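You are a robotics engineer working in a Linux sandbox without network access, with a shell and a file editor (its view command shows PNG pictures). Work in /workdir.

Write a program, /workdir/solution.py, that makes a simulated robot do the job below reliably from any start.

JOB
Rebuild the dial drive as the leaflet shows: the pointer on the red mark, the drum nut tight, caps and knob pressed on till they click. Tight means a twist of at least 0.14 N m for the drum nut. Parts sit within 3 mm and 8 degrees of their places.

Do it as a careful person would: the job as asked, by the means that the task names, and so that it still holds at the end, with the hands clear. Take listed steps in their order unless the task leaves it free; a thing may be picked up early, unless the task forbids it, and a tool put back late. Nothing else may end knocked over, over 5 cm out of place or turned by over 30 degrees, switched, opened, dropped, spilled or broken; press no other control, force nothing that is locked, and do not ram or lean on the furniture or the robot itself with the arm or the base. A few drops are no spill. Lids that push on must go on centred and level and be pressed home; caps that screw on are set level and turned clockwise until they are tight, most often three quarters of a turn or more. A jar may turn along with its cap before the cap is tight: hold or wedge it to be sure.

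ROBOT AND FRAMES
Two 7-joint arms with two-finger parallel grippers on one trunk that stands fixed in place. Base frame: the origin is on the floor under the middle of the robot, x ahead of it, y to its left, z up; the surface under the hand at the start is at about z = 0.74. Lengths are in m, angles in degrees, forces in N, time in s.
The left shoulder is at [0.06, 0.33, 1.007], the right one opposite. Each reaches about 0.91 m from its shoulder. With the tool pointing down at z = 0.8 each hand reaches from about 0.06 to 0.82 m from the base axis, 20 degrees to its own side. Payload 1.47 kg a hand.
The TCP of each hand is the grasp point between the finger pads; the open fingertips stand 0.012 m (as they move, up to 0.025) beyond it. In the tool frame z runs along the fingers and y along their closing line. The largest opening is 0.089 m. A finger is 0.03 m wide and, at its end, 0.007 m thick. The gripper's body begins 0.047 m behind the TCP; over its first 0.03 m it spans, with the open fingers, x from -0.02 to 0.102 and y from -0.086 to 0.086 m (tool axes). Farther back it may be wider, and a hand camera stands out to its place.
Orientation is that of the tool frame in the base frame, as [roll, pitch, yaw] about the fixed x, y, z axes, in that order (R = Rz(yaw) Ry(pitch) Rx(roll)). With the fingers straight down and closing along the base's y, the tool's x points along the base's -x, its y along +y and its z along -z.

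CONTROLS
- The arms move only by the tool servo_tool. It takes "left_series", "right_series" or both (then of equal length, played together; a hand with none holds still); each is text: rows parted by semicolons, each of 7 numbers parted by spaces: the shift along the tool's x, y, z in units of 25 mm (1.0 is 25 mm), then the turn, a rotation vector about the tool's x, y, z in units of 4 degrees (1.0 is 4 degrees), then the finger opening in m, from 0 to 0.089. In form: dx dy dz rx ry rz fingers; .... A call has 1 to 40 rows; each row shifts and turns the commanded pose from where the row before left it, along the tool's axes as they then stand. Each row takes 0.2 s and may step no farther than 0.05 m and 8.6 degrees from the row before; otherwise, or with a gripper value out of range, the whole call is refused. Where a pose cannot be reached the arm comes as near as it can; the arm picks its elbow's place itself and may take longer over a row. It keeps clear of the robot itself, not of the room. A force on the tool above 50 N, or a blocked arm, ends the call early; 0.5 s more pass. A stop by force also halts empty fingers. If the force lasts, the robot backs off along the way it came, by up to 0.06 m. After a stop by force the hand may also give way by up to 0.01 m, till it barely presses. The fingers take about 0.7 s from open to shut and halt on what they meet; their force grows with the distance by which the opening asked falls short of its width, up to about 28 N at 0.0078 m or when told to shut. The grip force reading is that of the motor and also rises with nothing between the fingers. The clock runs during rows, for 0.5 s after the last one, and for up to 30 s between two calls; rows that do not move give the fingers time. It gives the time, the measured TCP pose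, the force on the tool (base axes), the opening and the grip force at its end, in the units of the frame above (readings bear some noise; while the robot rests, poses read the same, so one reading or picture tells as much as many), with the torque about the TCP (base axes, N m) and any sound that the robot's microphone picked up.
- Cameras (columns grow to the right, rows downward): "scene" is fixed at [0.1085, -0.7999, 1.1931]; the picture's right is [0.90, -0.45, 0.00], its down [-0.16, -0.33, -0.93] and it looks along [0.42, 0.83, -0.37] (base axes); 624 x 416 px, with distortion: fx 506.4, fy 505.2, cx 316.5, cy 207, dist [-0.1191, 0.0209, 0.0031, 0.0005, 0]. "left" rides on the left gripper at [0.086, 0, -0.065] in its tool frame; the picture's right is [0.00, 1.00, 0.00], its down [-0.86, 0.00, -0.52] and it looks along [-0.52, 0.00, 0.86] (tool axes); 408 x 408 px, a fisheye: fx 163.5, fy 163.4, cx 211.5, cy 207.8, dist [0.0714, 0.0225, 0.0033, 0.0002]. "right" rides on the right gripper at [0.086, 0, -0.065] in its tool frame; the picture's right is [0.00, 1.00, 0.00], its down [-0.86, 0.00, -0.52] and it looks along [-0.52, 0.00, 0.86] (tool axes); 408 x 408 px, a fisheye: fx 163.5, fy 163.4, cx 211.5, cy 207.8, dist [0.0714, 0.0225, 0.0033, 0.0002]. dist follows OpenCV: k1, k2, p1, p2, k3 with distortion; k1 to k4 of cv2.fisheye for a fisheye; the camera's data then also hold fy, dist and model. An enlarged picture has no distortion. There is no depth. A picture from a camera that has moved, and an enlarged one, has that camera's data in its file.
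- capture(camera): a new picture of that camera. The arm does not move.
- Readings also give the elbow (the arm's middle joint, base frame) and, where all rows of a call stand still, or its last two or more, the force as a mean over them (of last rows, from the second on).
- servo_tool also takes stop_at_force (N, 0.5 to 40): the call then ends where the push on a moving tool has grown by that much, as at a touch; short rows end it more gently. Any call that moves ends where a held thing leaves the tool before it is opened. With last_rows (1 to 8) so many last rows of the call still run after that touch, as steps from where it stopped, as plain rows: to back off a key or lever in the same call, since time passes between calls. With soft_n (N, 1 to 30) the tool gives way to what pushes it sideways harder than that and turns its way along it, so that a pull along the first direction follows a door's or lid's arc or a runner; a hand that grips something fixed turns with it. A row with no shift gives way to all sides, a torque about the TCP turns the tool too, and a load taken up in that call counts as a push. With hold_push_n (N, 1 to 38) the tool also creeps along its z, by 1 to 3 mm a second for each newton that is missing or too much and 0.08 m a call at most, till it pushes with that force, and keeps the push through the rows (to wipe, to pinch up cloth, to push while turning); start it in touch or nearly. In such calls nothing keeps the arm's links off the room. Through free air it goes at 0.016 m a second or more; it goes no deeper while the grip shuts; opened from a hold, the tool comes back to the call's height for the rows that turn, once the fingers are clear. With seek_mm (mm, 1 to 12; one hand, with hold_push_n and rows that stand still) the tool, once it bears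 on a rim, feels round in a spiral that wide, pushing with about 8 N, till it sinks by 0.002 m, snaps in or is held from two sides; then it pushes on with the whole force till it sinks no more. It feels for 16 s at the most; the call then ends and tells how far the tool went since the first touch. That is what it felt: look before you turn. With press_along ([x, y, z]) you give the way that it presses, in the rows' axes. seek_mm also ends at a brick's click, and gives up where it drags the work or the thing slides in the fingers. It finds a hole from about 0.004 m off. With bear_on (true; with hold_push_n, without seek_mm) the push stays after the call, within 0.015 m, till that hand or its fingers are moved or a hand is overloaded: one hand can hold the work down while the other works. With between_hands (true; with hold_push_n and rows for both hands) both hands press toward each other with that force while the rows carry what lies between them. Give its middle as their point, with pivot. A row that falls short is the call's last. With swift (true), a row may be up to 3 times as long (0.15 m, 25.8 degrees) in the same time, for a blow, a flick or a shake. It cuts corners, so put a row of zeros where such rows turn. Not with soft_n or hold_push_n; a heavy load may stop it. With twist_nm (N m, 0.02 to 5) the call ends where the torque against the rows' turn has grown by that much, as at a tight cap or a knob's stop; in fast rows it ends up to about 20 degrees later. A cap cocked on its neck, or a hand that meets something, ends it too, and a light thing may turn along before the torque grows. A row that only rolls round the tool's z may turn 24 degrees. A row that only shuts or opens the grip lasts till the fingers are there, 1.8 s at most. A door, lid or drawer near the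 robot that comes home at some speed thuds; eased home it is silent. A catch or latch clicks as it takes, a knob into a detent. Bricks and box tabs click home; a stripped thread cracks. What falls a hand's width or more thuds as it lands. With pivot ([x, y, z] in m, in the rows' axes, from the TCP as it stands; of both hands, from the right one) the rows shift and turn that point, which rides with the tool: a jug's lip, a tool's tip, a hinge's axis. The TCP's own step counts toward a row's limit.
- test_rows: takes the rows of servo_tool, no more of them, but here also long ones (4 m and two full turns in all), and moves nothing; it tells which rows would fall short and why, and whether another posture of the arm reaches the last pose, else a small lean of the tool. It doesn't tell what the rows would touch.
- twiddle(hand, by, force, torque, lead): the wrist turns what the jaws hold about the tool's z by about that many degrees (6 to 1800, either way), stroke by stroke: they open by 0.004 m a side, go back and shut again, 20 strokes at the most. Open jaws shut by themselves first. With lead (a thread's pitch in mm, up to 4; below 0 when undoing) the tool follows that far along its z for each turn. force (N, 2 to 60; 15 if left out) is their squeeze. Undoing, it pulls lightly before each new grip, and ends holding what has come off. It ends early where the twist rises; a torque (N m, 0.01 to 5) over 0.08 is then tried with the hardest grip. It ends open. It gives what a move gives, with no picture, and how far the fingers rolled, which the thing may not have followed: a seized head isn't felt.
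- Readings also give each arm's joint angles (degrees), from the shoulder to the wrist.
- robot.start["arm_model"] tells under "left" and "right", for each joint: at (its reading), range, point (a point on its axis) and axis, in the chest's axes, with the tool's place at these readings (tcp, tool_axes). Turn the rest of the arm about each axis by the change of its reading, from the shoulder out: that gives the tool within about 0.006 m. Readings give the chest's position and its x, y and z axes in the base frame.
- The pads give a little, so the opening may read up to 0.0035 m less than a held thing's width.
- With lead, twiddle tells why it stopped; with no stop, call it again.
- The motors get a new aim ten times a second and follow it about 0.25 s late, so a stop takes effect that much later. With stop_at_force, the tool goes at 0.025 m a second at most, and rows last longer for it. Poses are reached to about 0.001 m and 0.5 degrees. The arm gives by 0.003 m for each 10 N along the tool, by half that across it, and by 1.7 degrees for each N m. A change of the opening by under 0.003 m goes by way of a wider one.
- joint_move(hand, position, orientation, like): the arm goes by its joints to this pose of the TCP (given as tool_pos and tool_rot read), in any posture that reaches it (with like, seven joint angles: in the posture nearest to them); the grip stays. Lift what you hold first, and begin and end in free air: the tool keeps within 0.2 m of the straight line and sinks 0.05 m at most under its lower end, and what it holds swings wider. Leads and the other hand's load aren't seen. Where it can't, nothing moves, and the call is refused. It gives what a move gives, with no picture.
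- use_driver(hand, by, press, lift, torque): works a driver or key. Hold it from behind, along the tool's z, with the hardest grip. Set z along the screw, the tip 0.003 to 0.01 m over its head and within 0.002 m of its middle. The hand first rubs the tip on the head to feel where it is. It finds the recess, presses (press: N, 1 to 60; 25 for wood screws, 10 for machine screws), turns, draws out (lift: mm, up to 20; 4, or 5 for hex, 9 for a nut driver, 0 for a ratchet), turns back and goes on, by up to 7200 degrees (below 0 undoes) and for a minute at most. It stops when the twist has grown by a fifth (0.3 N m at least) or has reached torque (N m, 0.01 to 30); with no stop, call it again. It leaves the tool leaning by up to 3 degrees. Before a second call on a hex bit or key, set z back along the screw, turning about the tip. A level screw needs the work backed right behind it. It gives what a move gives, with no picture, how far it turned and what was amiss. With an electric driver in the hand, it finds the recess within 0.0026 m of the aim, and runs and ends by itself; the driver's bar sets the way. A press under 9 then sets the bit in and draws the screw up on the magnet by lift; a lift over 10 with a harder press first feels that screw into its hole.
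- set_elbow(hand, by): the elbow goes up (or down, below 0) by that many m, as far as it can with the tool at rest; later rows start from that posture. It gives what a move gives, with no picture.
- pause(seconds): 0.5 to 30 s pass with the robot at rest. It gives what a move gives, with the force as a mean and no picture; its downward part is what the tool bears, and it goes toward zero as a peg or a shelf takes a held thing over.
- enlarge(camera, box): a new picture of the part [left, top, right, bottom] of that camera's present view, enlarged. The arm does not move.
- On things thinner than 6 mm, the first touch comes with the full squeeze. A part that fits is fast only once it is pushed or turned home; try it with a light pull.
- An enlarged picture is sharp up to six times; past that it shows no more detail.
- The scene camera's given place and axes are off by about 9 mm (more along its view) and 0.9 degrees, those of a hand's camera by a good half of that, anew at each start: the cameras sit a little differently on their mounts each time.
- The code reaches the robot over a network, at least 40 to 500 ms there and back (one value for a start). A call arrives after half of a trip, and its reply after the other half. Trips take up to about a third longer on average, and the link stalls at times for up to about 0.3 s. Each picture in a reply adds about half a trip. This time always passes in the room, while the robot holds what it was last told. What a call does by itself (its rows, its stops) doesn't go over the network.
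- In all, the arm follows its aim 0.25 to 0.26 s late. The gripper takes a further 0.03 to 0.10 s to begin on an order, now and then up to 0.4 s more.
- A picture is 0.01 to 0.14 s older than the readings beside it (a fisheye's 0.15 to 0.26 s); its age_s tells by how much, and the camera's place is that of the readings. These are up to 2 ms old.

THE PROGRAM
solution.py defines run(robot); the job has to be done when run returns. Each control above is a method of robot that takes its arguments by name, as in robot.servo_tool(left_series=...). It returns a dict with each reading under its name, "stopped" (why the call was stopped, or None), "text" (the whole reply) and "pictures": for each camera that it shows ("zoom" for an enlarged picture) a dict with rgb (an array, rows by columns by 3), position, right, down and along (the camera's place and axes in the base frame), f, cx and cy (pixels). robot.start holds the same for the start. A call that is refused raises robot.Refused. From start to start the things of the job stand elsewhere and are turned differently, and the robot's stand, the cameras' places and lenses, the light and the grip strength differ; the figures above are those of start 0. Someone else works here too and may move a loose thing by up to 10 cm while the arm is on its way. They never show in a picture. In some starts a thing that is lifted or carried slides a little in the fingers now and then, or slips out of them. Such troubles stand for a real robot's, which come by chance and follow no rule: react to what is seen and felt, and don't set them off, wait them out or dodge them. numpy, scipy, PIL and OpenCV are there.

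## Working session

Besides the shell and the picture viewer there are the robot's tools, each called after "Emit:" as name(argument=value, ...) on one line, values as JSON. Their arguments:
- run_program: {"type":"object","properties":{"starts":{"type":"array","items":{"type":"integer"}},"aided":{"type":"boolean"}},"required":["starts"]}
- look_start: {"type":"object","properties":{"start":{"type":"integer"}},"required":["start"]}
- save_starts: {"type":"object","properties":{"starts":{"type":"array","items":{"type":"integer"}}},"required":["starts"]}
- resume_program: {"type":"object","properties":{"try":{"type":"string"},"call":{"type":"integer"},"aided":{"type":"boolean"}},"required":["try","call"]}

Start 0 reads:
clock: 0.0
left_tool_pos: [0.4265, 0.1794, 1.0278]
left_tool_rot: [180.0, 0.0, 180.0]
left_wrist_force: [0.0, -0.8, 0.7]
left_torque: [0.0, 0.02, 0.02]
left_finger_gap: 0.0889
left_gripper_force: 0.1
left_joint angles: [39.1, -16.5, -14.8, 123.3, -4.3, 72.7, -153.8]
left_elbow: [0.0415, 0.36, 1.2999]
right_tool_pos: [0.4668, -0.2595, 1.0169]
right_tool_rot: [180.0, 0.0, -180.0]
right_wrist_force: [-0.1, -0.2, 0.0]
right_torque: [-0.04, -0.03, -0.01]
right_finger_gap: 0.0887
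right_gripper_force: 0.0
right_joint angles: [88.1, -35.2, -62.8, 120.0, -31.4, 79.6, -143.4]
right_elbow: [0.1031, -0.4831, 1.2605]
chest position: [0.0001, -0.0, 1.007]
chest axes: [[1.0, 0.0004, 0.0], [-0.0004, 1.0, 0.0], [0.0, 0.0, 1.0]]
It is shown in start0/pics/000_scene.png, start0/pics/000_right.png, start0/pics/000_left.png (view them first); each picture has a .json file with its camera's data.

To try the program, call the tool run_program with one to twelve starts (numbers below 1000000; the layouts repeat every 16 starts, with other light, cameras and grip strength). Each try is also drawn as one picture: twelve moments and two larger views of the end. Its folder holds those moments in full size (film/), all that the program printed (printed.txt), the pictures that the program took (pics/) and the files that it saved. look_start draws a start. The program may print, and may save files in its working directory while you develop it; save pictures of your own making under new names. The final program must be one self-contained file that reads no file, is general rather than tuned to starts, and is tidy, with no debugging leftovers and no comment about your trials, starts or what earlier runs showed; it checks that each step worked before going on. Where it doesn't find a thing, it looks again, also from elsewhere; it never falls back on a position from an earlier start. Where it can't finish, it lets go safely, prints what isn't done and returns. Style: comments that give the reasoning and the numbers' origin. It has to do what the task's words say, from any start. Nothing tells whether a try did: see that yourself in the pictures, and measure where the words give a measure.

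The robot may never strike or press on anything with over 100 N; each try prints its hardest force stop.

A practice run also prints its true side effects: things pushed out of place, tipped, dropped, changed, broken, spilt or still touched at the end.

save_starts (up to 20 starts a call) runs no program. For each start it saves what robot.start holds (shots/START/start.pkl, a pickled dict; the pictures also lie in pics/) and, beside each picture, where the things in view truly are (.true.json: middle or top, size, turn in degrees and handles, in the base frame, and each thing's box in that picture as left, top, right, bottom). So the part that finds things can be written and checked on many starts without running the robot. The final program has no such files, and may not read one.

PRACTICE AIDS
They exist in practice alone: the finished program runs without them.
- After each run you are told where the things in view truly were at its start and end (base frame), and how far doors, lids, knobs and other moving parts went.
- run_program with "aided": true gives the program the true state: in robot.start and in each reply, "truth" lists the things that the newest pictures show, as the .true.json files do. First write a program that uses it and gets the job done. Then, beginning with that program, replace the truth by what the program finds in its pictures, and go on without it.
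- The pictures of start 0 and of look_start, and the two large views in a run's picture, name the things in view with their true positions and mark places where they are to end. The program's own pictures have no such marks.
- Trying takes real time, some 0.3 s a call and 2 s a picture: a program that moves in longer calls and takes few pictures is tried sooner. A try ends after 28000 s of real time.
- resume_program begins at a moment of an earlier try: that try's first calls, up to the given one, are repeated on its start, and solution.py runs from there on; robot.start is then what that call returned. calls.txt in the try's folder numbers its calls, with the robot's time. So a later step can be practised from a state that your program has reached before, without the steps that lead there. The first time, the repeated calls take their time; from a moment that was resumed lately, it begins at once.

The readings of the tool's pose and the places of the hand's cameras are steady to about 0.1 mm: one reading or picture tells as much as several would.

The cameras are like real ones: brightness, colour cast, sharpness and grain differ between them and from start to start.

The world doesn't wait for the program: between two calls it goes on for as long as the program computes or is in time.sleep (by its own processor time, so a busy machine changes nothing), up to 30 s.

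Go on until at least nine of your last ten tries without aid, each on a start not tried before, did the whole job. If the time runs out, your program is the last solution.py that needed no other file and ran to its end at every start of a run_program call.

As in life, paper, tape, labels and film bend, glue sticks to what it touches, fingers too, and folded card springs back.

```bash
cd /workdir; ls -laR . | head -50; cat start0/pics/*.json; nproc; free -g; python3 -V
```

```text
.:
total 16
drwxr-xr-x  4 agent agent 4096 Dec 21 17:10 .
drwxr-xr-x 22 root  root  4096 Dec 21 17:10 ..
drwxr-xr-x  2 agent agent 4096 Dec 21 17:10 pics
drwxr-xr-x  3 agent agent 4096 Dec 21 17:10 start0

./pics:
total 8
drwxr-xr-x 2 agent agent 4096 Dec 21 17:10 .
drwxr-xr-x 4 agent agent 4096 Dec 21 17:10 ..

./start0:
total 12
drwxr-xr-x 3 agent agent 4096 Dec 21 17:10 .
drwxr-xr-x 4 agent agent 4096 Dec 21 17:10 ..
drwxr-xr-x 2 agent agent 4096 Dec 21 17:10 pics

./start0/pics:
total 828
drwxr-xr-x 2 agent agent   4096 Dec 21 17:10 .
drwxr-xr-x 3 agent agent   4096 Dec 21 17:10 ..
-rw-r--r-- 1 agent agent    270 Jan  1  1970 000_left.json
-rw-r--r-- 1 agent agent 231288 Jan  1  1970 000_left.png
-rw-r--r-- 1 agent agent    269 Jan  1  1970 000_right.json
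-rw-r--r-- 1 agent agent 231908 Jan  1  1970 000_right.png
-rw-r--r-- 1 agent agent    276 Jan  1  1970 000_scene.json
-rw-r--r-- 1 agent agent 359738 Jan  1  1970 000_scene.png
{"position": [0.3406, 0.1793, 1.0923], "right": [-0.0007, 1.0, 0.0004], "down": [0.8561, 0.0004, 0.5169], "along": [0.5169, 0.0007, -0.8561], "f": 163.5, "cx": 211.5, "cy": 207.8, "fy": 163.4, "dist": [0.0714, 0.0225, 0.0033, 0.0002], "model": "fisheye", "age_s": 0.227}{"position": [0.3804, -0.2594, 1.0816], "right": [-0.0002, 1.0, 0.0004], "down": [0.8561, -0.0, 0.5169], "along": [0.5169, 0.0005, -0.8561], "f": 163.5, "cx": 211.5, "cy": 207.8, "fy": 163.4, "dist": [0.0714, 0.0225, 0.0033, 0.0002], "model": "fisheye", "age_s": 0.215}{"position": [0.1085, -0.7999, 1.1931], "right": [0.8951, -0.4459, 0.0], "down": [-0.1628, -0.3267, -0.931], "along": [0.4152, 0.8333, -0.3651], "f": 506.4, "cx": 316.5, "cy": 207.0, "fy": 505.2, "dist": [-0.1191, 0.0209, 0.0031, 0.0005, 0], "model": "radial", "age_s": 0.065}2
               total        used        free      shared  buff/cache   available
Mem:               3           0           3           0           0           3
Swap:              0           0           0
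Python 3.13.15
```

View /workdir/start0/pics/000_scene.png

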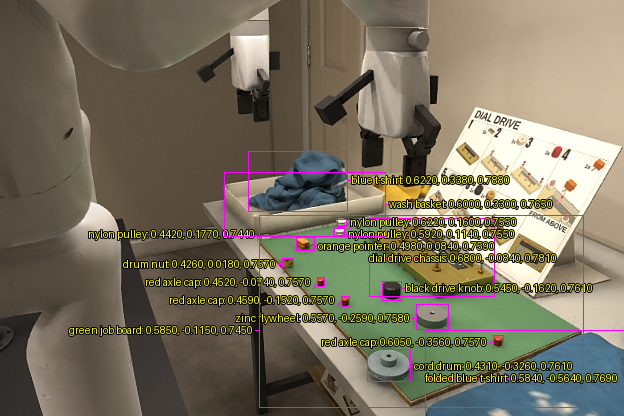

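View /workdir/start0/pics/000_right.png

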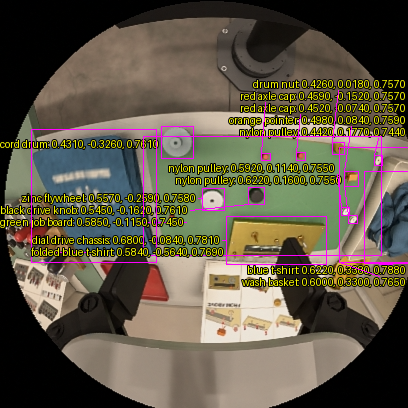

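View /workdir/start0/pics/000_left.png

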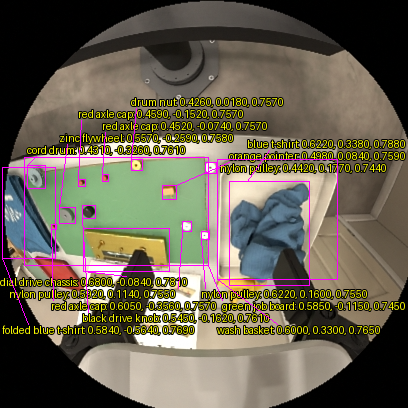

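Emit:
save_starts(starts=[0,1,2,3,4,5,6,7,8,9,10,11,12,13,14,15])

```text
shots/0: start.pkl, pics/000_scene.true.json, pics/000_right.true.json, pics/000_left.true.json
shots/1: start.pkl, pics/000_scene.true.json, pics/000_right.true.json, pics/000_left.true.json
shots/2: start.pkl, pics/000_scene.true.json, pics/000_right.true.json, pics/000_left.true.json
shots/3: start.pkl, pics/000_scene.true.json, pics/000_right.true.json, pics/000_left.true.json
shots/4: start.pkl, pics/000_scene.true.json, pics/000_right.true.json, pics/000_left.true.json
shots/5: start.pkl, pics/000_scene.true.json, pics/000_right.true.json, pics/000_left.true.json
shots/6: start.pkl, pics/000_scene.true.json, pics/000_right.true.json, pics/000_left.true.json
shots/7: start.pkl, pics/000_scene.true.json, pics/000_right.true.json, pics/000_left.true.json
shots/8: start.pkl, pics/000_scene.true.json, pics/000_right.true.json, pics/000_left.true.json
shots/9: start.pkl, pics/000_scene.true.json, pics/000_right.true.json, pics/000_left.true.json
shots/10: start.pkl, pics/000_scene.true.json, pics/000_right.true.json, pics/000_left.true.json
shots/11: start.pkl, pics/000_scene.true.json, pics/000_right.true.json, pics/000_left.true.json
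shots/12: start.pkl, pics/000_scene.true.json, pics/000_right.true.json, pics/000_left.true.json
shots/13: start.pkl, pics/000_scene.true.json, pics/000_right.true.json, pics/000_left.true.json
shots/14: start.pkl, pics/000_scene.true.json, pics/000_right.true.json, pics/000_left.true.json
shots/15: start.pkl, pics/000_scene.true.json, pics/000_right.true.json, pics/000_left.true.json
```

```bash
cd /workdir; cat > solution.py <<'EOF'
import numpy as np
def run(robot):
    print({k:v for k,v in robot.start.items() if k not in ('pictures',)})
    r=robot.enlarge(camera='scene', box=[430,95,624,300])
    print(r['text'])
    r=robot.enlarge(camera='scene', box=[440,100,560,200])
    r=robot.enlarge(camera='scene', box=[520,130,624,230])
    r=robot.enlarge(camera='scene', box=[370,210,510,305])
    r=robot.enlarge(camera='right', box=[200,200,340,340])
    print(r['text'])
    print({k:(v if k!='rgb' else v.shape) for k,v in r['pictures']['zoom'].items()})
EOF
```

```text
(no output)
```

Emit:
run_program(starts=[0], aided=true)

```text
start 0: the program ran to its end; ended at 1 s after 5 calls; force stops 0; side effects: none; picture: runs/002_start0/film.png
truly, at the start (base frame, m): dial drive chassis middle [0.68, -0.084, 0.781], turned -95.0 degrees; nylon pulley middle [0.622, 0.16, 0.755], turned -165.0 degrees; nylon pulley middle [0.592, 0.114, 0.755], turned 78.0 degrees; nylon pulley middle [0.442, 0.177, 0.744], turned 123.0 degrees; cord drum middle [0.431, -0.326, 0.761], turned 92.0 degrees; zinc flywheel middle [0.557, -0.259, 0.758], turned -84.0 degrees; orange pointer middle [0.498, 0.084, 0.759], turned 96.0 degrees; red axle cap middle [0.452, -0.074, 0.757], turned 106.0 degrees; red axle cap middle [0.459, -0.152, 0.757], turned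 121.0 degrees; red axle cap middle [0.605, -0.356, 0.757], turned 109.0 degrees; drum nut middle [0.426, 0.018, 0.757], turned 176.0 degrees; black drive knob middle [0.545, -0.162, 0.761], turned -26.0 degrees; green job board middle [0.585, -0.115, 0.745], turned -90.0 degrees; blue t-shirt middle [0.622, 0.338, 0.788]; wash basket middle [0.6, 0.33, 0.765], turned -180.0 degrees; folded blue t-shirt middle [0.584, -0.564, 0.769], turned -89.0 degrees
truly, at the end (base frame, m): dial drive chassis middle [0.68, -0.084, 0.781], turned -95.0 degrees; nylon pulley middle [0.622, 0.16, 0.755], turned -165.0 degrees; nylon pulley middle [0.592, 0.114, 0.755], turned 78.0 degrees; nylon pulley middle [0.442, 0.177, 0.744], turned 123.0 degrees; cord drum middle [0.431, -0.326, 0.761], turned 92.0 degrees; zinc flywheel middle [0.557, -0.259, 0.758], turned -84.0 degrees; orange pointer middle [0.498, 0.084, 0.759], turned 96.0 degrees; red axle cap middle [0.452, -0.074, 0.757], turned 106.0 degrees; red axle cap middle [0.459, -0.152, 0.757], turned 121.0 degrees; red axle cap middle [0.605, -0.356, 0.757], turned 109.0 degrees; drum nut middle [0.426, 0.018, 0.757], turned 176.0 degrees; black drive knob middle [0.545, -0.162, 0.761], turned -26.0 degrees; green job board middle [0.585, -0.115, 0.745], turned -90.0 degrees; blue t-shirt middle [0.622, 0.338, 0.788]; wash basket middle [0.6, 0.33, 0.765], turned -180.0 degrees; folded blue t-shirt middle [0.584, -0.564, 0.769], turned -89.0 degrees
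 'foot_top_z': [0.751, 0.771]}, {'name': 'green job board', 'centre': [0.585, -0.115, 0.745], 'size': [0.56, 0.33, 0.011], 'yaw': -90.0, 'tilt': 0, 'foot_top_z': [0.74, 0.751]}, {'name': 'blue t-shirt', 'centre': [0.622, 0.338, 0.788], 'corners': [[0.474, 0.402, 0.751], [0.521, 0.254, 0.746], [0.698, 0.275, 0.805], [0.693, 0.429, 0.747]], 'top_z': 0.888}, {'name': 'wash basket', 'centre': [0.6, 0.33, 0.765], 'size': [0.35, 0.27, 0.05], 'yaw': -180.0, 'tilt': 0, 'foot_top_z': [0.74, 0.79]}, {'name': 'folded blue t-shirt', 'centre': [0.584, -0.564, 0.769], 'size': [0.286, 0.372, 0.02], 'yaw': -89.0, 'tilt': 0, 'foot_top_z': [0.76, 0.779]}], 'arm_model': {'left': {'at': [39.07, -16.46, -14.76, 123.26, -4.33, 72.74, -153.79], 'range': [[-175.0, 175.0], [-116.0, 118.0], [-175.0, 175.0], [-3.0, 181.0], [-175.0, 175.0], [-95.0, 178.0], [-175.0, 175.0]], 'point': [[0.06, 0.33, 0.0], [0.06, 0.33, 0.0], [-0.0045, 0.3823, 0.281], [0.0418, 0.362, 0.2954], [0.3584, 0.2128, 0.2675], [0.3584, 0.2128, 0.2675], [0.4266, 0.1793, 0.1705]], 'axis': [[0.0, 0.0, -1.0], [0.6303, 0.7763, 0.0], [0.22, -0.1786, -0.959], [0.4198, 0.9047, -0.0722], [-0.857, 0.4213, 0.2968], [0.4412, 0.8974, 0.0], [0.0001, 0.0, 1.0]], 'slides': [False, False, False, False, False, False, False], 'tcp': [0.4266, 0.1793, 0.0207], 'tool_axes': [[-1.0, -0.0004, 0.0001], [-0.0004, 1.0, 0.0], [-0.0001, 0.0, -1.0]]}, 'right': {'at': [88.14, -35.22, -62.76, 120.02, -31.41, 79.62, -143.37], 'range': [[-175.0, 175.0], [-116.0, 118.0], [-175.0, 175.0], [-3.0, 181.0], [-175.0, 175.0], [-95.0, 178.0], [-175.0, 175.0]], 'point': [[0.06, -0.33, 0.0], [0.06, -0.33, 0.0], [0.0545, -0.4989, 0.2394], [0.1018, -0.4808, 0.2532], [0.4058, -0.3051, 0.2566], [0.4058, -0.3051, 0.2566], [0.4668, -0.2598, 0.1596]], 'axis': [[0.0, 0.0, 1.0], [-0.9995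, 0.0325, 0.0], [-0.0188, -0.5764, 0.8169], [-0.4338, 0.7409, 0.5128], [0.7894, 0.5869, -0.1801], [-0.5966, 0.8025, 0.0002], [-0.0001, 0.0001, -1.0]], 'slides': [False, False, False, False, False, False, False], 'tcp': [0.4668, -0.2597, 0.0098], 'tool_axes': [[-1.0, 0.0, 0.0001], [0.0, 1.0, 0.0001], [-0.0001, 0.0001, -1.0]]}}}
1.91 times; it has an f, cx and cy of its own
2.03 times; it has an f, cx and cy of its own
{'position': array([ 0.3803, -0.2595,  1.0816]), 'right': array([2.e-04, 1.e+00, 5.e-04]), 'down': array([ 8.561e-01, -4.000e-04,  5.169e-01]), 'along': array([ 5.169e-01,  3.000e-04, -8.561e-01]), 'f': 331.6, 'cx': 28.7, 'cy': 18.5, 'age_s': 0.202, 'rgb': (408, 408, 3)}
```

```bash
cd /workdir; ls -R runs; cat runs/002_start0/printed.txt | head -c 6000; cat runs/002_start0/calls.txt; cat shots/0/pics/000_scene.true.json
```

```text
runs:
002_start0

runs/002_start0:
calls.txt
film
film.png
pics
printed.txt
solution.py

runs/002_start0/film:
00_0s.png
01_0s.png
02_0s.png
03_0s.png
04_0s.png
05_0s.png
06_1s.png
07_1s.png
08_1s.png
09_1s.png
10_1s.png
11_1s.png

runs/002_start0/pics:
000_left.json
000_left.png
000_right.json
000_right.png
000_scene.json
000_scene.png
001_zoom.json
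001_zoom.png
002_zoom.json
002_zoom.png
003_zoom.json
003_zoom.png
004_zoom.json
004_zoom.png
005_zoom.json
005_zoom.png
{'stopped': None, 'text': 'clock: 0.0\nleft_tool_pos: [0.4265, 0.1794, 1.0278]\nleft_tool_rot: [180.0, 0.0, 180.0]\nleft_wrist_force: [0.0, -0.8, 0.7]\nleft_torque: [0.0, 0.02, 0.02]\nleft_finger_gap: 0.0889\nleft_gripper_force: 0.1\nleft_joint angles: [39.1, -16.5, -14.8, 123.3, -4.3, 72.7, -153.8]\nleft_elbow: [0.0415, 0.36, 1.2999]\nright_tool_pos: [0.4668, -0.2595, 1.0169]\nright_tool_rot: [180.0, 0.0, -180.0]\nright_wrist_force: [-0.1, -0.2, 0.0]\nright_torque: [-0.04, -0.03, -0.01]\nright_finger_gap: 0.0887\nright_gripper_force: 0.0\nright_joint angles: [88.1, -35.2, -62.8, 120.0, -31.4, 79.6, -143.4]\nright_elbow: [0.1031, -0.4831, 1.2605]\nchest position: [0.0001, -0.0, 1.007]\nchest axes: [[1.0, 0.0004, 0.0], [-0.0004, 1.0, 0.0], [0.0, 0.0, 1.0]]', 'clock': 0.0, 'left_tool_pos': [0.4265, 0.1794, 1.0278], 'left_tool_rot': [180.0, 0.0, 180.0], 'left_wrist_force': [0.0, -0.8, 0.7], 'left_torque': [0.0, 0.02, 0.02], 'left_finger_gap': 0.0889, 'left_gripper_force': 0.1, 'left_joint angles': [39.1, -16.5, -14.8, 123.3, -4.3, 72.7, -153.8], 'left_elbow': [0.0415, 0.36, 1.2999], 'right_tool_pos': [0.4668, -0.2595, 1.0169], 'right_tool_rot': [180.0, 0.0, -180.0], 'right_wrist_force': [-0.1, -0.2, 0.0], 'right_torque': [-0.04, -0.03, -0.01], 'right_finger_gap': 0.0887, 'right_gripper_force': 0.0, 'right_joint angles': [88.1, -35.2, -62.8, 120.0, -31.4, 79.6, -143.4], 'right_elbow': [0.1031, -0.4831, 1.2605], 'chest position': [0.0001, -0.0, 1.007], 'chest axes': [[1.0, 0.0004, 0.0], [-0.0004, 1.0, 0.0], [0.0, 0.0, 1.0]], 'truth': [{'name': 'dial drive chassis', 'centre': [0.68, -0.084, 0.781], 'size': [0.26, 0.122, 0.06], 'yaw': -95.0, 'tilt': 0, 'foot_top_z':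 [0.751, 0.811]}, {'name': 'nylon pulley', 'centre': [0.622, 0.16, 0.755], 'size': [0.023, 0.023, 0.009], 'yaw': -165.0, 'tilt': 0, 'foot_top_z': [0.751, 0.76]}, {'name': 'nylon pulley', 'centre': [0.592, 0.114, 0.755], 'size': [0.023, 0.023, 0.009], 'yaw': 78.0, 'tilt': 0, 'foot_top_z': [0.751, 0.76]}, {'name': 'nylon pulley', 'centre': [0.442, 0.177, 0.744], 'size': [0.023, 0.023, 0.009], 'yaw': 123.0, 'tilt': 180, 'foot_top_z': [0.74, 0.749]}, {'name': 'cord drum', 'centre': [0.431, -0.326, 0.761], 'size': [0.058, 0.058, 0.02], 'yaw': 92.0, 'tilt': 0, 'foot_top_z': [0.751, 0.771]}, {'name': 'zinc flywheel', 'centre': [0.557, -0.259, 0.758], 'size': [0.048, 0.048, 0.014], 'yaw': -84.0, 'tilt': 0, 'foot_top_z': [0.751, 0.765]}, {'name': 'orange pointer', 'centre': [0.498, 0.084, 0.759], 'size': [0.026, 0.035, 0.017], 'yaw': 96.0, 'tilt': 0, 'foot_top_z': [0.751, 0.768]}, {'name': 'red axle cap', 'centre': [0.452, -0.074, 0.757], 'size': [0.013, 0.013, 0.012], 'yaw': 106.0, 'tilt': 0, 'foot_top_z': [0.751, 0.763]}, {'name': 'red axle cap', 'centre': [0.459, -0.152, 0.757], 'size': [0.013, 0.013, 0.012], 'yaw': 121.0, 'tilt': 0, 'foot_top_z': [0.751, 0.763]}, {'name': 'red axle cap', 'centre': [0.605, -0.356, 0.757], 'size': [0.013, 0.013, 0.012], 'yaw': 109.0, 'tilt': 0, 'foot_top_z': [0.751, 0.763]}, {'name': 'drum nut', 'centre': [0.426, 0.018, 0.757], 'size': [0.022, 0.022, 0.013], 'yaw': 176.0, 'tilt': 0, 'foot_top_z': [0.751, 0.764]}, {'name': 'black drive knob', 'centre': [0.545, -0.162, 0.761], 'size': [0.032, 0.032, 0.02], 'yaw': -26.0, 'tilt': 0, 'foot_top_z': [0.751, 0.771]}, {'name': 'green job board', 'centre': [0.585, -0.115, 0.745], 'size': [0.56, 0.33, 0.011], 'yaw': -90.0, 'tilt': 0, 'foot_top_z': [0.74, 0.751]}, {'name': 'blue t-shirt', 'centre': [0.622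, 0.338, 0.788], 'corners': [[0.474, 0.402, 0.751], [0.521, 0.254, 0.746], [0.698, 0.275, 0.805], [0.693, 0.429, 0.747]], 'top_z': 0.888}, {'name': 'wash basket', 'centre': [0.6, 0.33, 0.765], 'size': [0.35, 0.27, 0.05], 'yaw': -180.0, 'tilt': 0, 'foot_top_z': [0.74, 0.79]}, {'name': 'folded blue t-shirt', 'centre': [0.584, -0.564, 0.769], 'size': [0.286, 0.372, 0.02], 'yaw': -89.0, 'tilt': 0, 'foot_top_z': [0.76, 0.779]}], 'arm_model': {'left': {'at': [39.07, -16.46, -14.76, 123.26, -4.33, 72.74, -153.79], 'range': [[-175.0, 175.0], [-116.0, 118.0], [-175.0, 175.0], [-3.0, 181.0], [-175.0, 175.0], [-95.0, 178.0], [-175.0, 175.0]], 'point': [[0.06, 0.33, 0.0], [0.06, 0.33, 0.0], [-0.0045, 0.3823, 0.281], [0.0418, 0.362, 0.2954], [0.3584, 0.2128, 0.2675], [0.3584, 0.2128, 0.2675], [0.4266, 0.1793, 0.1705]], 'axis': [[0.0, 0.0, -1.0], [0.6303, 0.7763, 0.0], [0.22, -0.1786, -0.959], [0.4198, 0.9047, -0.0722], [-0.857, 0.4213, 0.2968], [0.4412, 0.8974, 0.0], [0.0001, 0.0, 1.0]], 'slides': [False, False, False, False, False, False, False], 'tcp': [0.4266, 0.1793, 0.0207], 'tool_axes': [[-1.0, -0.0004, 0.0001], [-0.0004, 1.0, 0.0], [-0.0001, 0.0, -1.0]]}, 'right': {'at': [88.14, -35.22, -62.76, 120.02, -31.41, 79.62, -143.37], 'range': [[-175.0, 175.0], [-116.0, 118.0], [-175.0, 175.0], [-3.0, 181.0], [-175.0, 175.0], [-95.0, 178.0], [-175.0, 175.0]], 'point': [[0.06, -0.33, 0.0], [0.06, -0.33, 0.0], [0.0545, -0.4989, 0.2394], [0.1018, -0.4808, 0.2532], [0.4058, -0.3051, 0.2566], [0.4058, -0.3051, 0.2566], [0.4668, -0.2598, 0.1596]], 'axis': [[0.0, 0.0, 1.0], [-0.9995, 0.0325, 0.0], [-0.0188, -0.5764, 0.8169], [-0.4338, 0.7409, 0.5128], [0.7894, 0.5869, -0.1801], [-0.5966, 0.8025, 0.0002], [-0.0001, 0.0001, -1.0]], 'slides': [False, False, False, False, False, False, False], 'tcp':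 [0.4668, -0.2597, 0.0098], 'tool_axes': [[-1.0, 0.0, 0.0001], [0.0, 1.0, 0.0001], [-0.0001, 0.0001, -1.0]]}}}
1.91 times; it has an f, cx and cy of its own
2.03 times; it has an f, cx and cy of its own
{'position': array([ 0.3803, -0.2595,  1.0816]), 'right': array([2.e-04, 1.e+00, 5.e-04]), 'down': array([ 8.561e-01, -4.000e-04,  5.169e-01]), 'along': array([ 5.169e-01,  3.000e-04, -8.561e-01]), 'f': 331.6, 'cx': 28.7, 'cy': 18.5, 'age_s': 0.202, 'rgb': (408, 408, 3)}
1 0.1 s enlarge
2 0.3 s enlarge
3 0.6 s enlarge
4 0.8 s enlarge
5 1.1 s enlarge
{"time_s": 0.0, "things": [{"name": "dial drive chassis", "centre": [0.68, -0.084, 0.781], "size": [0.26, 0.122, 0.06], "yaw": -95.0, "tilt": 0, "foot_top_z": [0.751, 0.811], "box": [369, 218, 494, 296]}, {"name": "nylon pulley", "centre": [0.622, 0.16, 0.755], "size": [0.023, 0.023, 0.009], "yaw": -165.0, "tilt": 0, "foot_top_z": [0.751, 0.76], "box": [337, 219, 346, 226]}, {"name": "nylon pulley", "centre": [0.592, 0.114, 0.755], "size": [0.023, 0.023, 0.009], "yaw": 78.0, "tilt": 0, "foot_top_z": [0.751, 0.76], "box": [334, 228, 344, 236]}, {"name": "nylon pulley", "centre": [0.442, 0.177, 0.744], "size": [0.023, 0.023, 0.009], "yaw": 123.0, "tilt": 180, "foot_top_z": [0.74, 0.749], "box": [261, 235, 271, 239]}, {"name": "cord drum", "centre": [0.431, -0.326, 0.761], "size": [0.058, 0.058, 0.02], "yaw": 92.0, "tilt": 0, "foot_top_z": [0.751, 0.771], "box": [367, 349, 410, 381]}, {"name": "zinc flywheel", "centre": [0.557, -0.259, 0.758], "size": [0.048, 0.048, 0.014], "yaw": -84.0, "tilt": 0, "foot_top_z": [0.751, 0.765], "box": [416, 304, 448, 329]}, {"name": "orange pointer", "centre": [0.498, 0.084, 0.759], "size": [0.026, 0.035, 0.017], "yaw": 96.0, "tilt": 0, "foot_top_z": [0.751, 0.768], "box": [296, 237, 314, 250]},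 {"name": "red axle cap", "centre": [0.452, -0.074, 0.757], "size": [0.013, 0.013, 0.012], "yaw": 106.0, "tilt": 0, "foot_top_z": [0.751, 0.763], "box": [317, 277, 324, 286]}, {"name": "red axle cap", "centre": [0.459, -0.152, 0.757], "size": [0.013, 0.013, 0.012], "yaw": 121.0, "tilt": 0, "foot_top_z": [0.751, 0.763], "box": [341, 296, 349, 306]}, {"name": "red axle cap", "centre": [0.605, -0.356, 0.757], "size": [0.013, 0.013, 0.012], "yaw": 109.0, "tilt": 0, "foot_top_z": [0.751, 0.763], "box": [493, 335, 503, 347]}, {"name": "drum nut", "centre": [0.426, 0.018, 0.757], "size": [0.022, 0.022, 0.013], "yaw": 176.0, "tilt": 0, "foot_top_z": [0.751, 0.764], "box": [282, 258, 293, 269]}, {"name": "black drive knob", "centre": [0.545, -0.162, 0.761], "size": [0.032, 0.032, 0.02], "yaw": -26.0, "tilt": 0, "foot_top_z": [0.751, 0.771], "box": [382, 281, 401, 300]}, {"name": "green job board", "centre": [0.585, -0.115, 0.745], "size": [0.56, 0.33, 0.011], "yaw": -90.0, "tilt": 0, "foot_top_z": [0.74, 0.751], "box": [259, 215, 583, 407]}, {"name": "blue t-shirt", "centre": [0.622, 0.338, 0.788], "corners": [[0.474, 0.402, 0.751], [0.521, 0.254, 0.746], [0.698, 0.275, 0.805], [0.693, 0.429, 0.747]], "top_z": 0.888, "box": [248, 151, 347, 211]}, {"name": "wash basket", "centre": [0.6, 0.33, 0.765], "size": [0.35, 0.27, 0.05], "yaw": -180.0, "tilt": 0, "foot_top_z": [0.74, 0.79], "box": [224, 172, 385, 236]}, {"name": "folded blue t-shirt", "centre": [0.584, -0.564, 0.769], "size": [0.286, 0.372, 0.02], "yaw": -89.0, "tilt": 0, "foot_top_z": [0.76, 0.779], "box": [425, 330, 640, 428]}]}
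```

View /workdir/runs/002_start0/film.png

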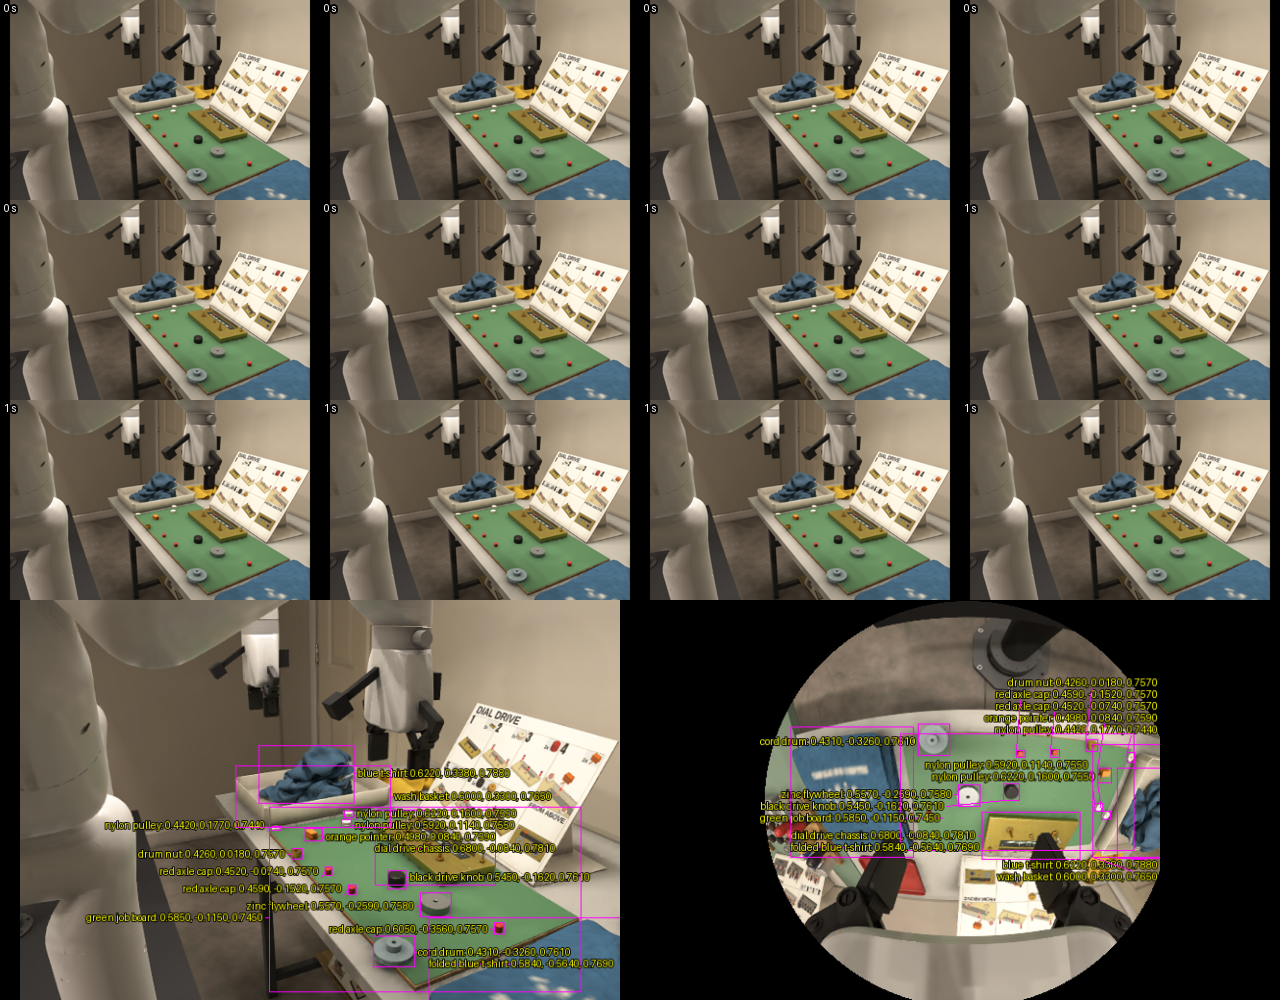

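View /workdir/runs/002_start0/pics/001_zoom.png

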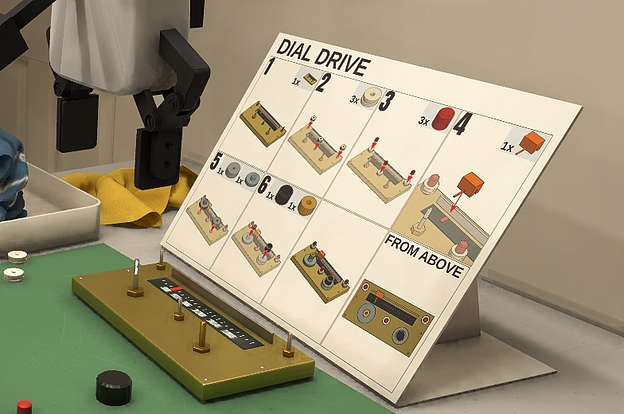

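View /workdir/runs/002_start0/pics/004_zoom.png

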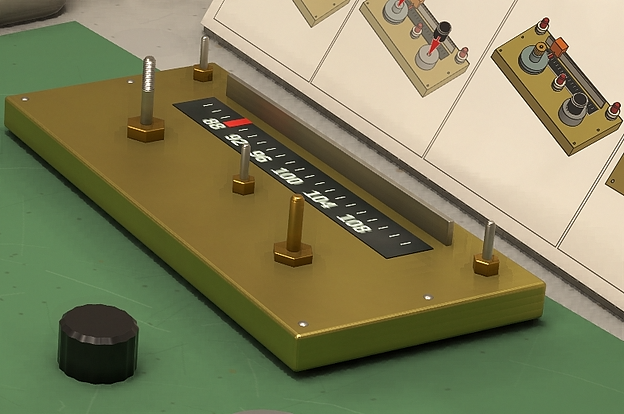

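```bash
cd /workdir; cat > tt.py <<'EOF'
import json,glob
for s in range(16):
    th={}
    print('--- start',s)
    seen=[]
    for c in ('scene','left','right'):
        for t in json.load(open(f'shots/{s}/pics/000_{c}.true.json'))['things']:
            key=(t['name'],tuple(t['centre']))
            if key in seen: continue
            seen.append(key)
            print('  ',t['name'],t['centre'],t.get('size'),t.get('yaw'),t.get('tilt'))
EOF
python3 tt.py | head -150
```

```text
--- start 0
   dial drive chassis [0.68, -0.084, 0.781] [0.26, 0.122, 0.06] -95.0 0
   nylon pulley [0.622, 0.16, 0.755] [0.023, 0.023, 0.009] -165.0 0
   nylon pulley [0.592, 0.114, 0.755] [0.023, 0.023, 0.009] 78.0 0
   nylon pulley [0.442, 0.177, 0.744] [0.023, 0.023, 0.009] 123.0 180
   cord drum [0.431, -0.326, 0.761] [0.058, 0.058, 0.02] 92.0 0
   zinc flywheel [0.557, -0.259, 0.758] [0.048, 0.048, 0.014] -84.0 0
   orange pointer [0.498, 0.084, 0.759] [0.026, 0.035, 0.017] 96.0 0
   red axle cap [0.452, -0.074, 0.757] [0.013, 0.013, 0.012] 106.0 0
   red axle cap [0.459, -0.152, 0.757] [0.013, 0.013, 0.012] 121.0 0
   red axle cap [0.605, -0.356, 0.757] [0.013, 0.013, 0.012] 109.0 0
   drum nut [0.426, 0.018, 0.757] [0.022, 0.022, 0.013] 176.0 0
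   black drive knob [0.545, -0.162, 0.761] [0.032, 0.032, 0.02] -26.0 0
   green job board [0.585, -0.115, 0.745] [0.56, 0.33, 0.011] -90.0 0
   blue t-shirt [0.622, 0.338, 0.788] None None None
   wash basket [0.6, 0.33, 0.765] [0.35, 0.27, 0.05] -180.0 0
   folded blue t-shirt [0.584, -0.564, 0.769] [0.286, 0.372, 0.02] -89.0 0
--- start 1
   dial drive chassis [0.555, -0.007, 0.781] [0.26, 0.122, 0.06] 103.0 0
   nylon pulley [0.355, 0.158, 0.744] [0.023, 0.023, 0.009] -61.0 0
   nylon pulley [0.422, 0.139, 0.755] [0.023, 0.023, 0.009] -34.0 0
   nylon pulley [0.34, -0.025, 0.744] [0.023, 0.023, 0.009] -77.0 0
   cord drum [0.578, -0.208, 0.761] [0.058, 0.058, 0.02] -109.0 0
   zinc flywheel [0.702, -0.099, 0.757] [0.048, 0.048, 0.014] 76.0 27
   orange pointer [0.387, -0.181, 0.759] [0.026, 0.035, 0.017] -138.0 0
   red axle cap [0.402, -0.037, 0.757] [0.013, 0.013, 0.012] 123.0 0
   red axle cap [0.407, 0.216, 0.757] [0.013, 0.013, 0.012] -3.0 0
   red axle cap [0.354, -0.127, 0.746] [0.013, 0.013, 0.012] -58.0 0
   drum nut [0.44, -0.17, 0.757] [0.022, 0.022, 0.013] 103.0 0
   black drive knob [0.347, 0.074, 0.75] [0.032, 0.032, 0.02] 65.0 0
   green job board [0.535, -0.015, 0.745] [0.56, 0.33, 0.011] -90.0 0
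   folded blue t-shirt [0.534, -0.464, 0.769] [0.286, 0.372, 0.02] -89.0 0
   folded blue t-shirt [0.551, -0.459, 0.749] [0.286, 0.372, 0.02] -91.0 0
--- start 2
   dial drive chassis [0.521, 0.035, 0.781] [0.26, 0.122, 0.06] -90.0 0
   nylon pulley [0.447, 0.269, 0.755] [0.023, 0.023, 0.009] 65.0 0
   nylon pulley [0.635, 0.18, 0.755] [0.023, 0.023, 0.009] -136.0 0
   nylon pulley [0.419, 0.006, 0.755] [0.023, 0.023, 0.009] -91.0 0
   cord drum [0.59, -0.171, 0.761] [0.058, 0.058, 0.02] -112.0 0
   zinc flywheel [0.378, 0.116, 0.758] [0.048, 0.048, 0.014] -1.0 0
   orange pointer [0.302, -0.11, 0.757] [0.026, 0.035, 0.017] -47.0 90
   red axle cap [0.611, -0.047, 0.757] [0.013, 0.013, 0.012] -107.0 0
   red axle cap [0.288, 0.142, 0.746] [0.013, 0.013, 0.012] -60.0 0
   red axle cap [0.565, 0.264, 0.757] [0.013, 0.013, 0.012] -108.0 0
   drum nut [0.368, 0.053, 0.757] [0.022, 0.022, 0.013] 38.0 0
   black drive knob [0.496, -0.185, 0.761] [0.032, 0.032, 0.02] -88.0 0
   green job board [0.485, 0.035, 0.745] [0.56, 0.33, 0.011] -90.0 0
   blue t-shirt [0.522, 0.488, 0.788] None None None
   wash basket [0.5, 0.48, 0.765] [0.35, 0.27, 0.05] -180.0 0
--- start 3
   dial drive chassis [0.678, -0.016, 0.781] [0.26, 0.122, 0.06] 75.0 0
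   nylon pulley [0.556, -0.022, 0.755] [0.023, 0.023, 0.009] 56.0 0
   nylon pulley [0.624, 0.246, 0.755] [0.023, 0.023, 0.009] -37.0 0
   nylon pulley [0.435, 0.188, 0.755] [0.023, 0.023, 0.009] -173.0 0
   cord drum [0.722, -0.217, 0.761] [0.058, 0.058, 0.02] 108.0 0
   zinc flywheel [0.426, -0.202, 0.758] [0.048, 0.048, 0.014] 9.0 0
   orange pointer [0.494, -0.24, 0.759] [0.026, 0.035, 0.017] 110.0 0
   red axle cap [0.508, 0.228, 0.757] [0.013, 0.013, 0.012] 168.0 0
   red axle cap [0.441, 0.234, 0.757] [0.013, 0.013, 0.012] 38.0 0
   red axle cap [0.477, -0.171, 0.757] [0.013, 0.013, 0.012] -114.0 0
   drum nut [0.576, -0.221, 0.757] [0.022, 0.022, 0.013] 18.0 0
   black drive knob [0.409, -0.09, 0.756] [0.032, 0.032, 0.02] 50.0 27
   green job board [0.585, -0.015, 0.745] [0.56, 0.33, 0.011] -90.0 0
   folded blue t-shirt [0.584, -0.464, 0.769] [0.286, 0.372, 0.02] -89.0 0
--- start 4
   dial drive chassis [0.671, -0.115, 0.781] [0.26, 0.122, 0.06] -90.0 0
   nylon pulley [0.473, -0.091, 0.755] [0.023, 0.023, 0.009] -62.0 0
   nylon pulley [0.572, -0.168, 0.755] [0.023, 0.023, 0.009] -6.0 0
   nylon pulley [0.58, -0.059, 0.755] [0.023, 0.023, 0.009] 106.0 0
   cord drum [0.793, -0.178, 0.761] [0.058, 0.058, 0.02] -166.0 0
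   zinc flywheel [0.676, -0.346, 0.758] [0.048, 0.048, 0.014] -16.0 0
   orange pointer [0.609, -0.292, 0.759] [0.026, 0.035, 0.017] 23.0 0
   red axle cap [0.512, 0.129, 0.757] [0.013, 0.013, 0.012] 68.0 0
   red axle cap [0.731, 0.096, 0.757] [0.013, 0.013, 0.012] 31.0 0
   red axle cap [0.667, 0.14, 0.757] [0.013, 0.013, 0.012] -140.0 0
   drum nut [0.439, 0.063, 0.746] [0.022, 0.022, 0.013] -121.0 0
   black drive knob [0.552, -0.354, 0.761] [0.032, 0.032, 0.02] 32.0 0
   blue t-shirt [0.672, 0.338, 0.788] None None None
   wash basket [0.65, 0.33, 0.765] [0.35, 0.27, 0.05] -180.0 0
   green job board [0.635, -0.115, 0.745] [0.56, 0.33, 0.011] -90.0 0
--- start 5
   dial drive chassis [0.582, -0.058, 0.781] [0.26, 0.122, 0.06] -89.0 0
   nylon pulley [0.495, -0.036, 0.755] [0.023, 0.023, 0.009] -11.0 0
   nylon pulley [0.466, -0.123, 0.755] [0.023, 0.023, 0.009] 29.0 0
   nylon pulley [0.674, -0.034, 0.755] [0.023, 0.023, 0.009] 78.0 0
   cord drum [0.641, -0.272, 0.761] [0.058, 0.058, 0.02] -69.0 0
   zinc flywheel [0.399, -0.07, 0.758] [0.048, 0.048, 0.014] 177.0 0
   orange pointer [0.367, -0.288, 0.753] [0.026, 0.035, 0.017] -165.0 26
   red axle cap [0.687, 0.073, 0.757] [0.013, 0.013, 0.012] 13.0 0
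   red axle cap [0.477, -0.276, 0.757] [0.013, 0.013, 0.012] 82.0 0
   red axle cap [0.651, 0.207, 0.757] [0.013, 0.013, 0.012] 79.0 0
   drum nut [0.479, 0.165, 0.757] [0.022, 0.022, 0.013] -71.0 0
   black drive knob [0.375, -0.147, 0.757] [0.032, 0.032, 0.02] 77.0 34
   green job board [0.546, -0.059, 0.745] [0.56, 0.33, 0.011] -89.0 0
   blue t-shirt [0.572, 0.388, 0.788] None None None
   wash basket [0.55, 0.38, 0.765] [0.35, 0.27, 0.05] -180.0 0
   folded blue t-shirt [0.534, -0.514, 0.769] [0.286, 0.372, 0.02] -89.0 0
--- start 6
   dial drive chassis [0.52, -0.009, 0.781] [0.26, 0.122, 0.06] -92.0 0
   nylon pulley [0.414, -0.031, 0.755] [0.023, 0.023, 0.009] -104.0 0
   nylon pulley [0.319, -0.077, 0.755] [0.023, 0.023, 0.009] -136.0 0
   nylon pulley [0.617, 0.255, 0.755] [0.023, 0.023, 0.009] -141.0 0
   cord drum [0.384, -0.226, 0.761] [0.058, 0.058, 0.02] -101.0 0
   zinc flywheel [0.56, -0.191, 0.758] [0.048, 0.048, 0.014] 175.0 0
   orange pointer [0.323, 0.005, 0.759] [0.026, 0.035, 0.017] -164.0 0
   red axle cap [0.354, 0.197, 0.757] [0.013, 0.013, 0.012] 162.0 0
   red axle cap [0.641, 0.103, 0.757] [0.013, 0.013, 0.012] 118.0 0
   red axle cap [0.503, 0.229, 0.757] [0.013, 0.013, 0.012] 108.0 0
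   drum nut [0.388, -0.134, 0.757] [0.022, 0.022, 0.013] 94.0 0
   black drive knob [0.617, -0.022, 0.761] [0.032, 0.032, 0.02] -105.0 0
   green job board [0.484, -0.008, 0.745] [0.56, 0.33, 0.011] -92.0 0
   blue t-shirt [0.522, 0.438, 0.788] None None None
   wash basket [0.5, 0.43, 0.765] [0.35, 0.27, 0.05] -180.0 0
   dial drive leaflet [0.816, -0.006, 0.873] [0.42, 0.193, 0.265] -99.0 0
--- start 7
   dial drive chassis [0.533, -0.158, 0.781] [0.26, 0.122, 0.06] -91.0 0
   nylon pulley [0.496, 0.024, 0.755] [0.023, 0.023, 0.009] 142.0 0
   nylon pulley [0.531, 0.108, 0.755] [0.023, 0.023, 0.009] 143.0 0
   nylon pulley [0.623, -0.165, 0.755] [0.023, 0.023, 0.009] 180.0 0
   cord drum [0.529, -0.348, 0.761] [0.058, 0.058, 0.02] -165.0 0
   zinc flywheel [0.376, -0.268, 0.758] [0.048, 0.048, 0.014] -176.0 0
   orange pointer [0.424, -0.358, 0.759] [0.026, 0.035, 0.017] 161.0 0
   red axle cap [0.447, -0.102, 0.757] [0.013, 0.013, 0.012] 13.0 0
   red axle cap [0.373, -0.038, 0.757] [0.013, 0.013, 0.012] -55.0 0
   red axle cap [0.58, 0.054, 0.757] [0.013, 0.013, 0.012] 177.0 0
   drum nut [0.297, -0.232, 0.746] [0.022, 0.022, 0.013] 118.0 0
   black drive knob [0.623, -0.297, 0.761] [0.032, 0.032, 0.02] 78.0 0
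   blue t-shirt [0.523, 0.288, 0.788] None None None
   wash basket [0.5, 0.28, 0.765] [0.35, 0.27, 0.05] 180.0 0
   green job board [0.497, -0.157, 0.745] [0.56, 0.33, 0.011] -91.0 0
   yellow duster [0.784, 0.243, 0.758] None None None
--- start 8
   dial drive chassis [0.571, -0.015, 0.781] [0.26, 0.122, 0.06] -90.0 0
   nylon pulley [0.507, 0.257, 0.755] [0.023, 0.023, 0.009] 120.0 0
   nylon pulley [0.599, 0.229, 0.755] [0.023, 0.023, 0.009] -8.0 0
   nylon pulley [0.396, -0.049, 0.755] [0.023, 0.023, 0.009] -92.0 0
   cord drum [0.684, -0.16, 0.761] [0.058, 0.058, 0.02] -164.0 0
   zinc flywheel [0.35, -0.161, 0.753] [0.048, 0.048, 0.014] 67.0 14
   orange pointer [0.454, 0.018, 0.759] [0.026, 0.035, 0.017] -2.0 0
   red axle cap [0.646, 0.228, 0.757] [0.013, 0.013, 0.012] 125.0 0
   red axle cap [0.493, -0.237, 0.757] [0.013, 0.013, 0.012] 51.0 0
   red axle cap [0.666, 0.018, 0.757] [0.013, 0.013, 0.012] -97.0 0
   drum nut [0.566, -0.186, 0.757] [0.022, 0.022, 0.013] 157.0 0
   black drive knob [0.474, -0.164, 0.761] [0.032, 0.032, 0.02] 136.0 0
   green job board [0.535, -0.015, 0.745] [0.56, 0.33, 0.011] -90.0 0
   folded blue t-shirt [0.534, -0.464, 0.769] [0.286, 0.372, 0.02] -89.0 0
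   folded blue t-shirt [0.551, -0.459, 0.749] [0.286, 0.372, 0.02] -91.0 0
   blue t-shirt [0.572, 0.438, 0.788] None None None
--- start 9
   dial drive chassis [0.558, -0.176, 0.781] [0.26, 0.122, 0.06] -62.0 0Exception ignored on flushing sys.stdout:
BrokenPipeError: [Errno 32] Broken pipe
```

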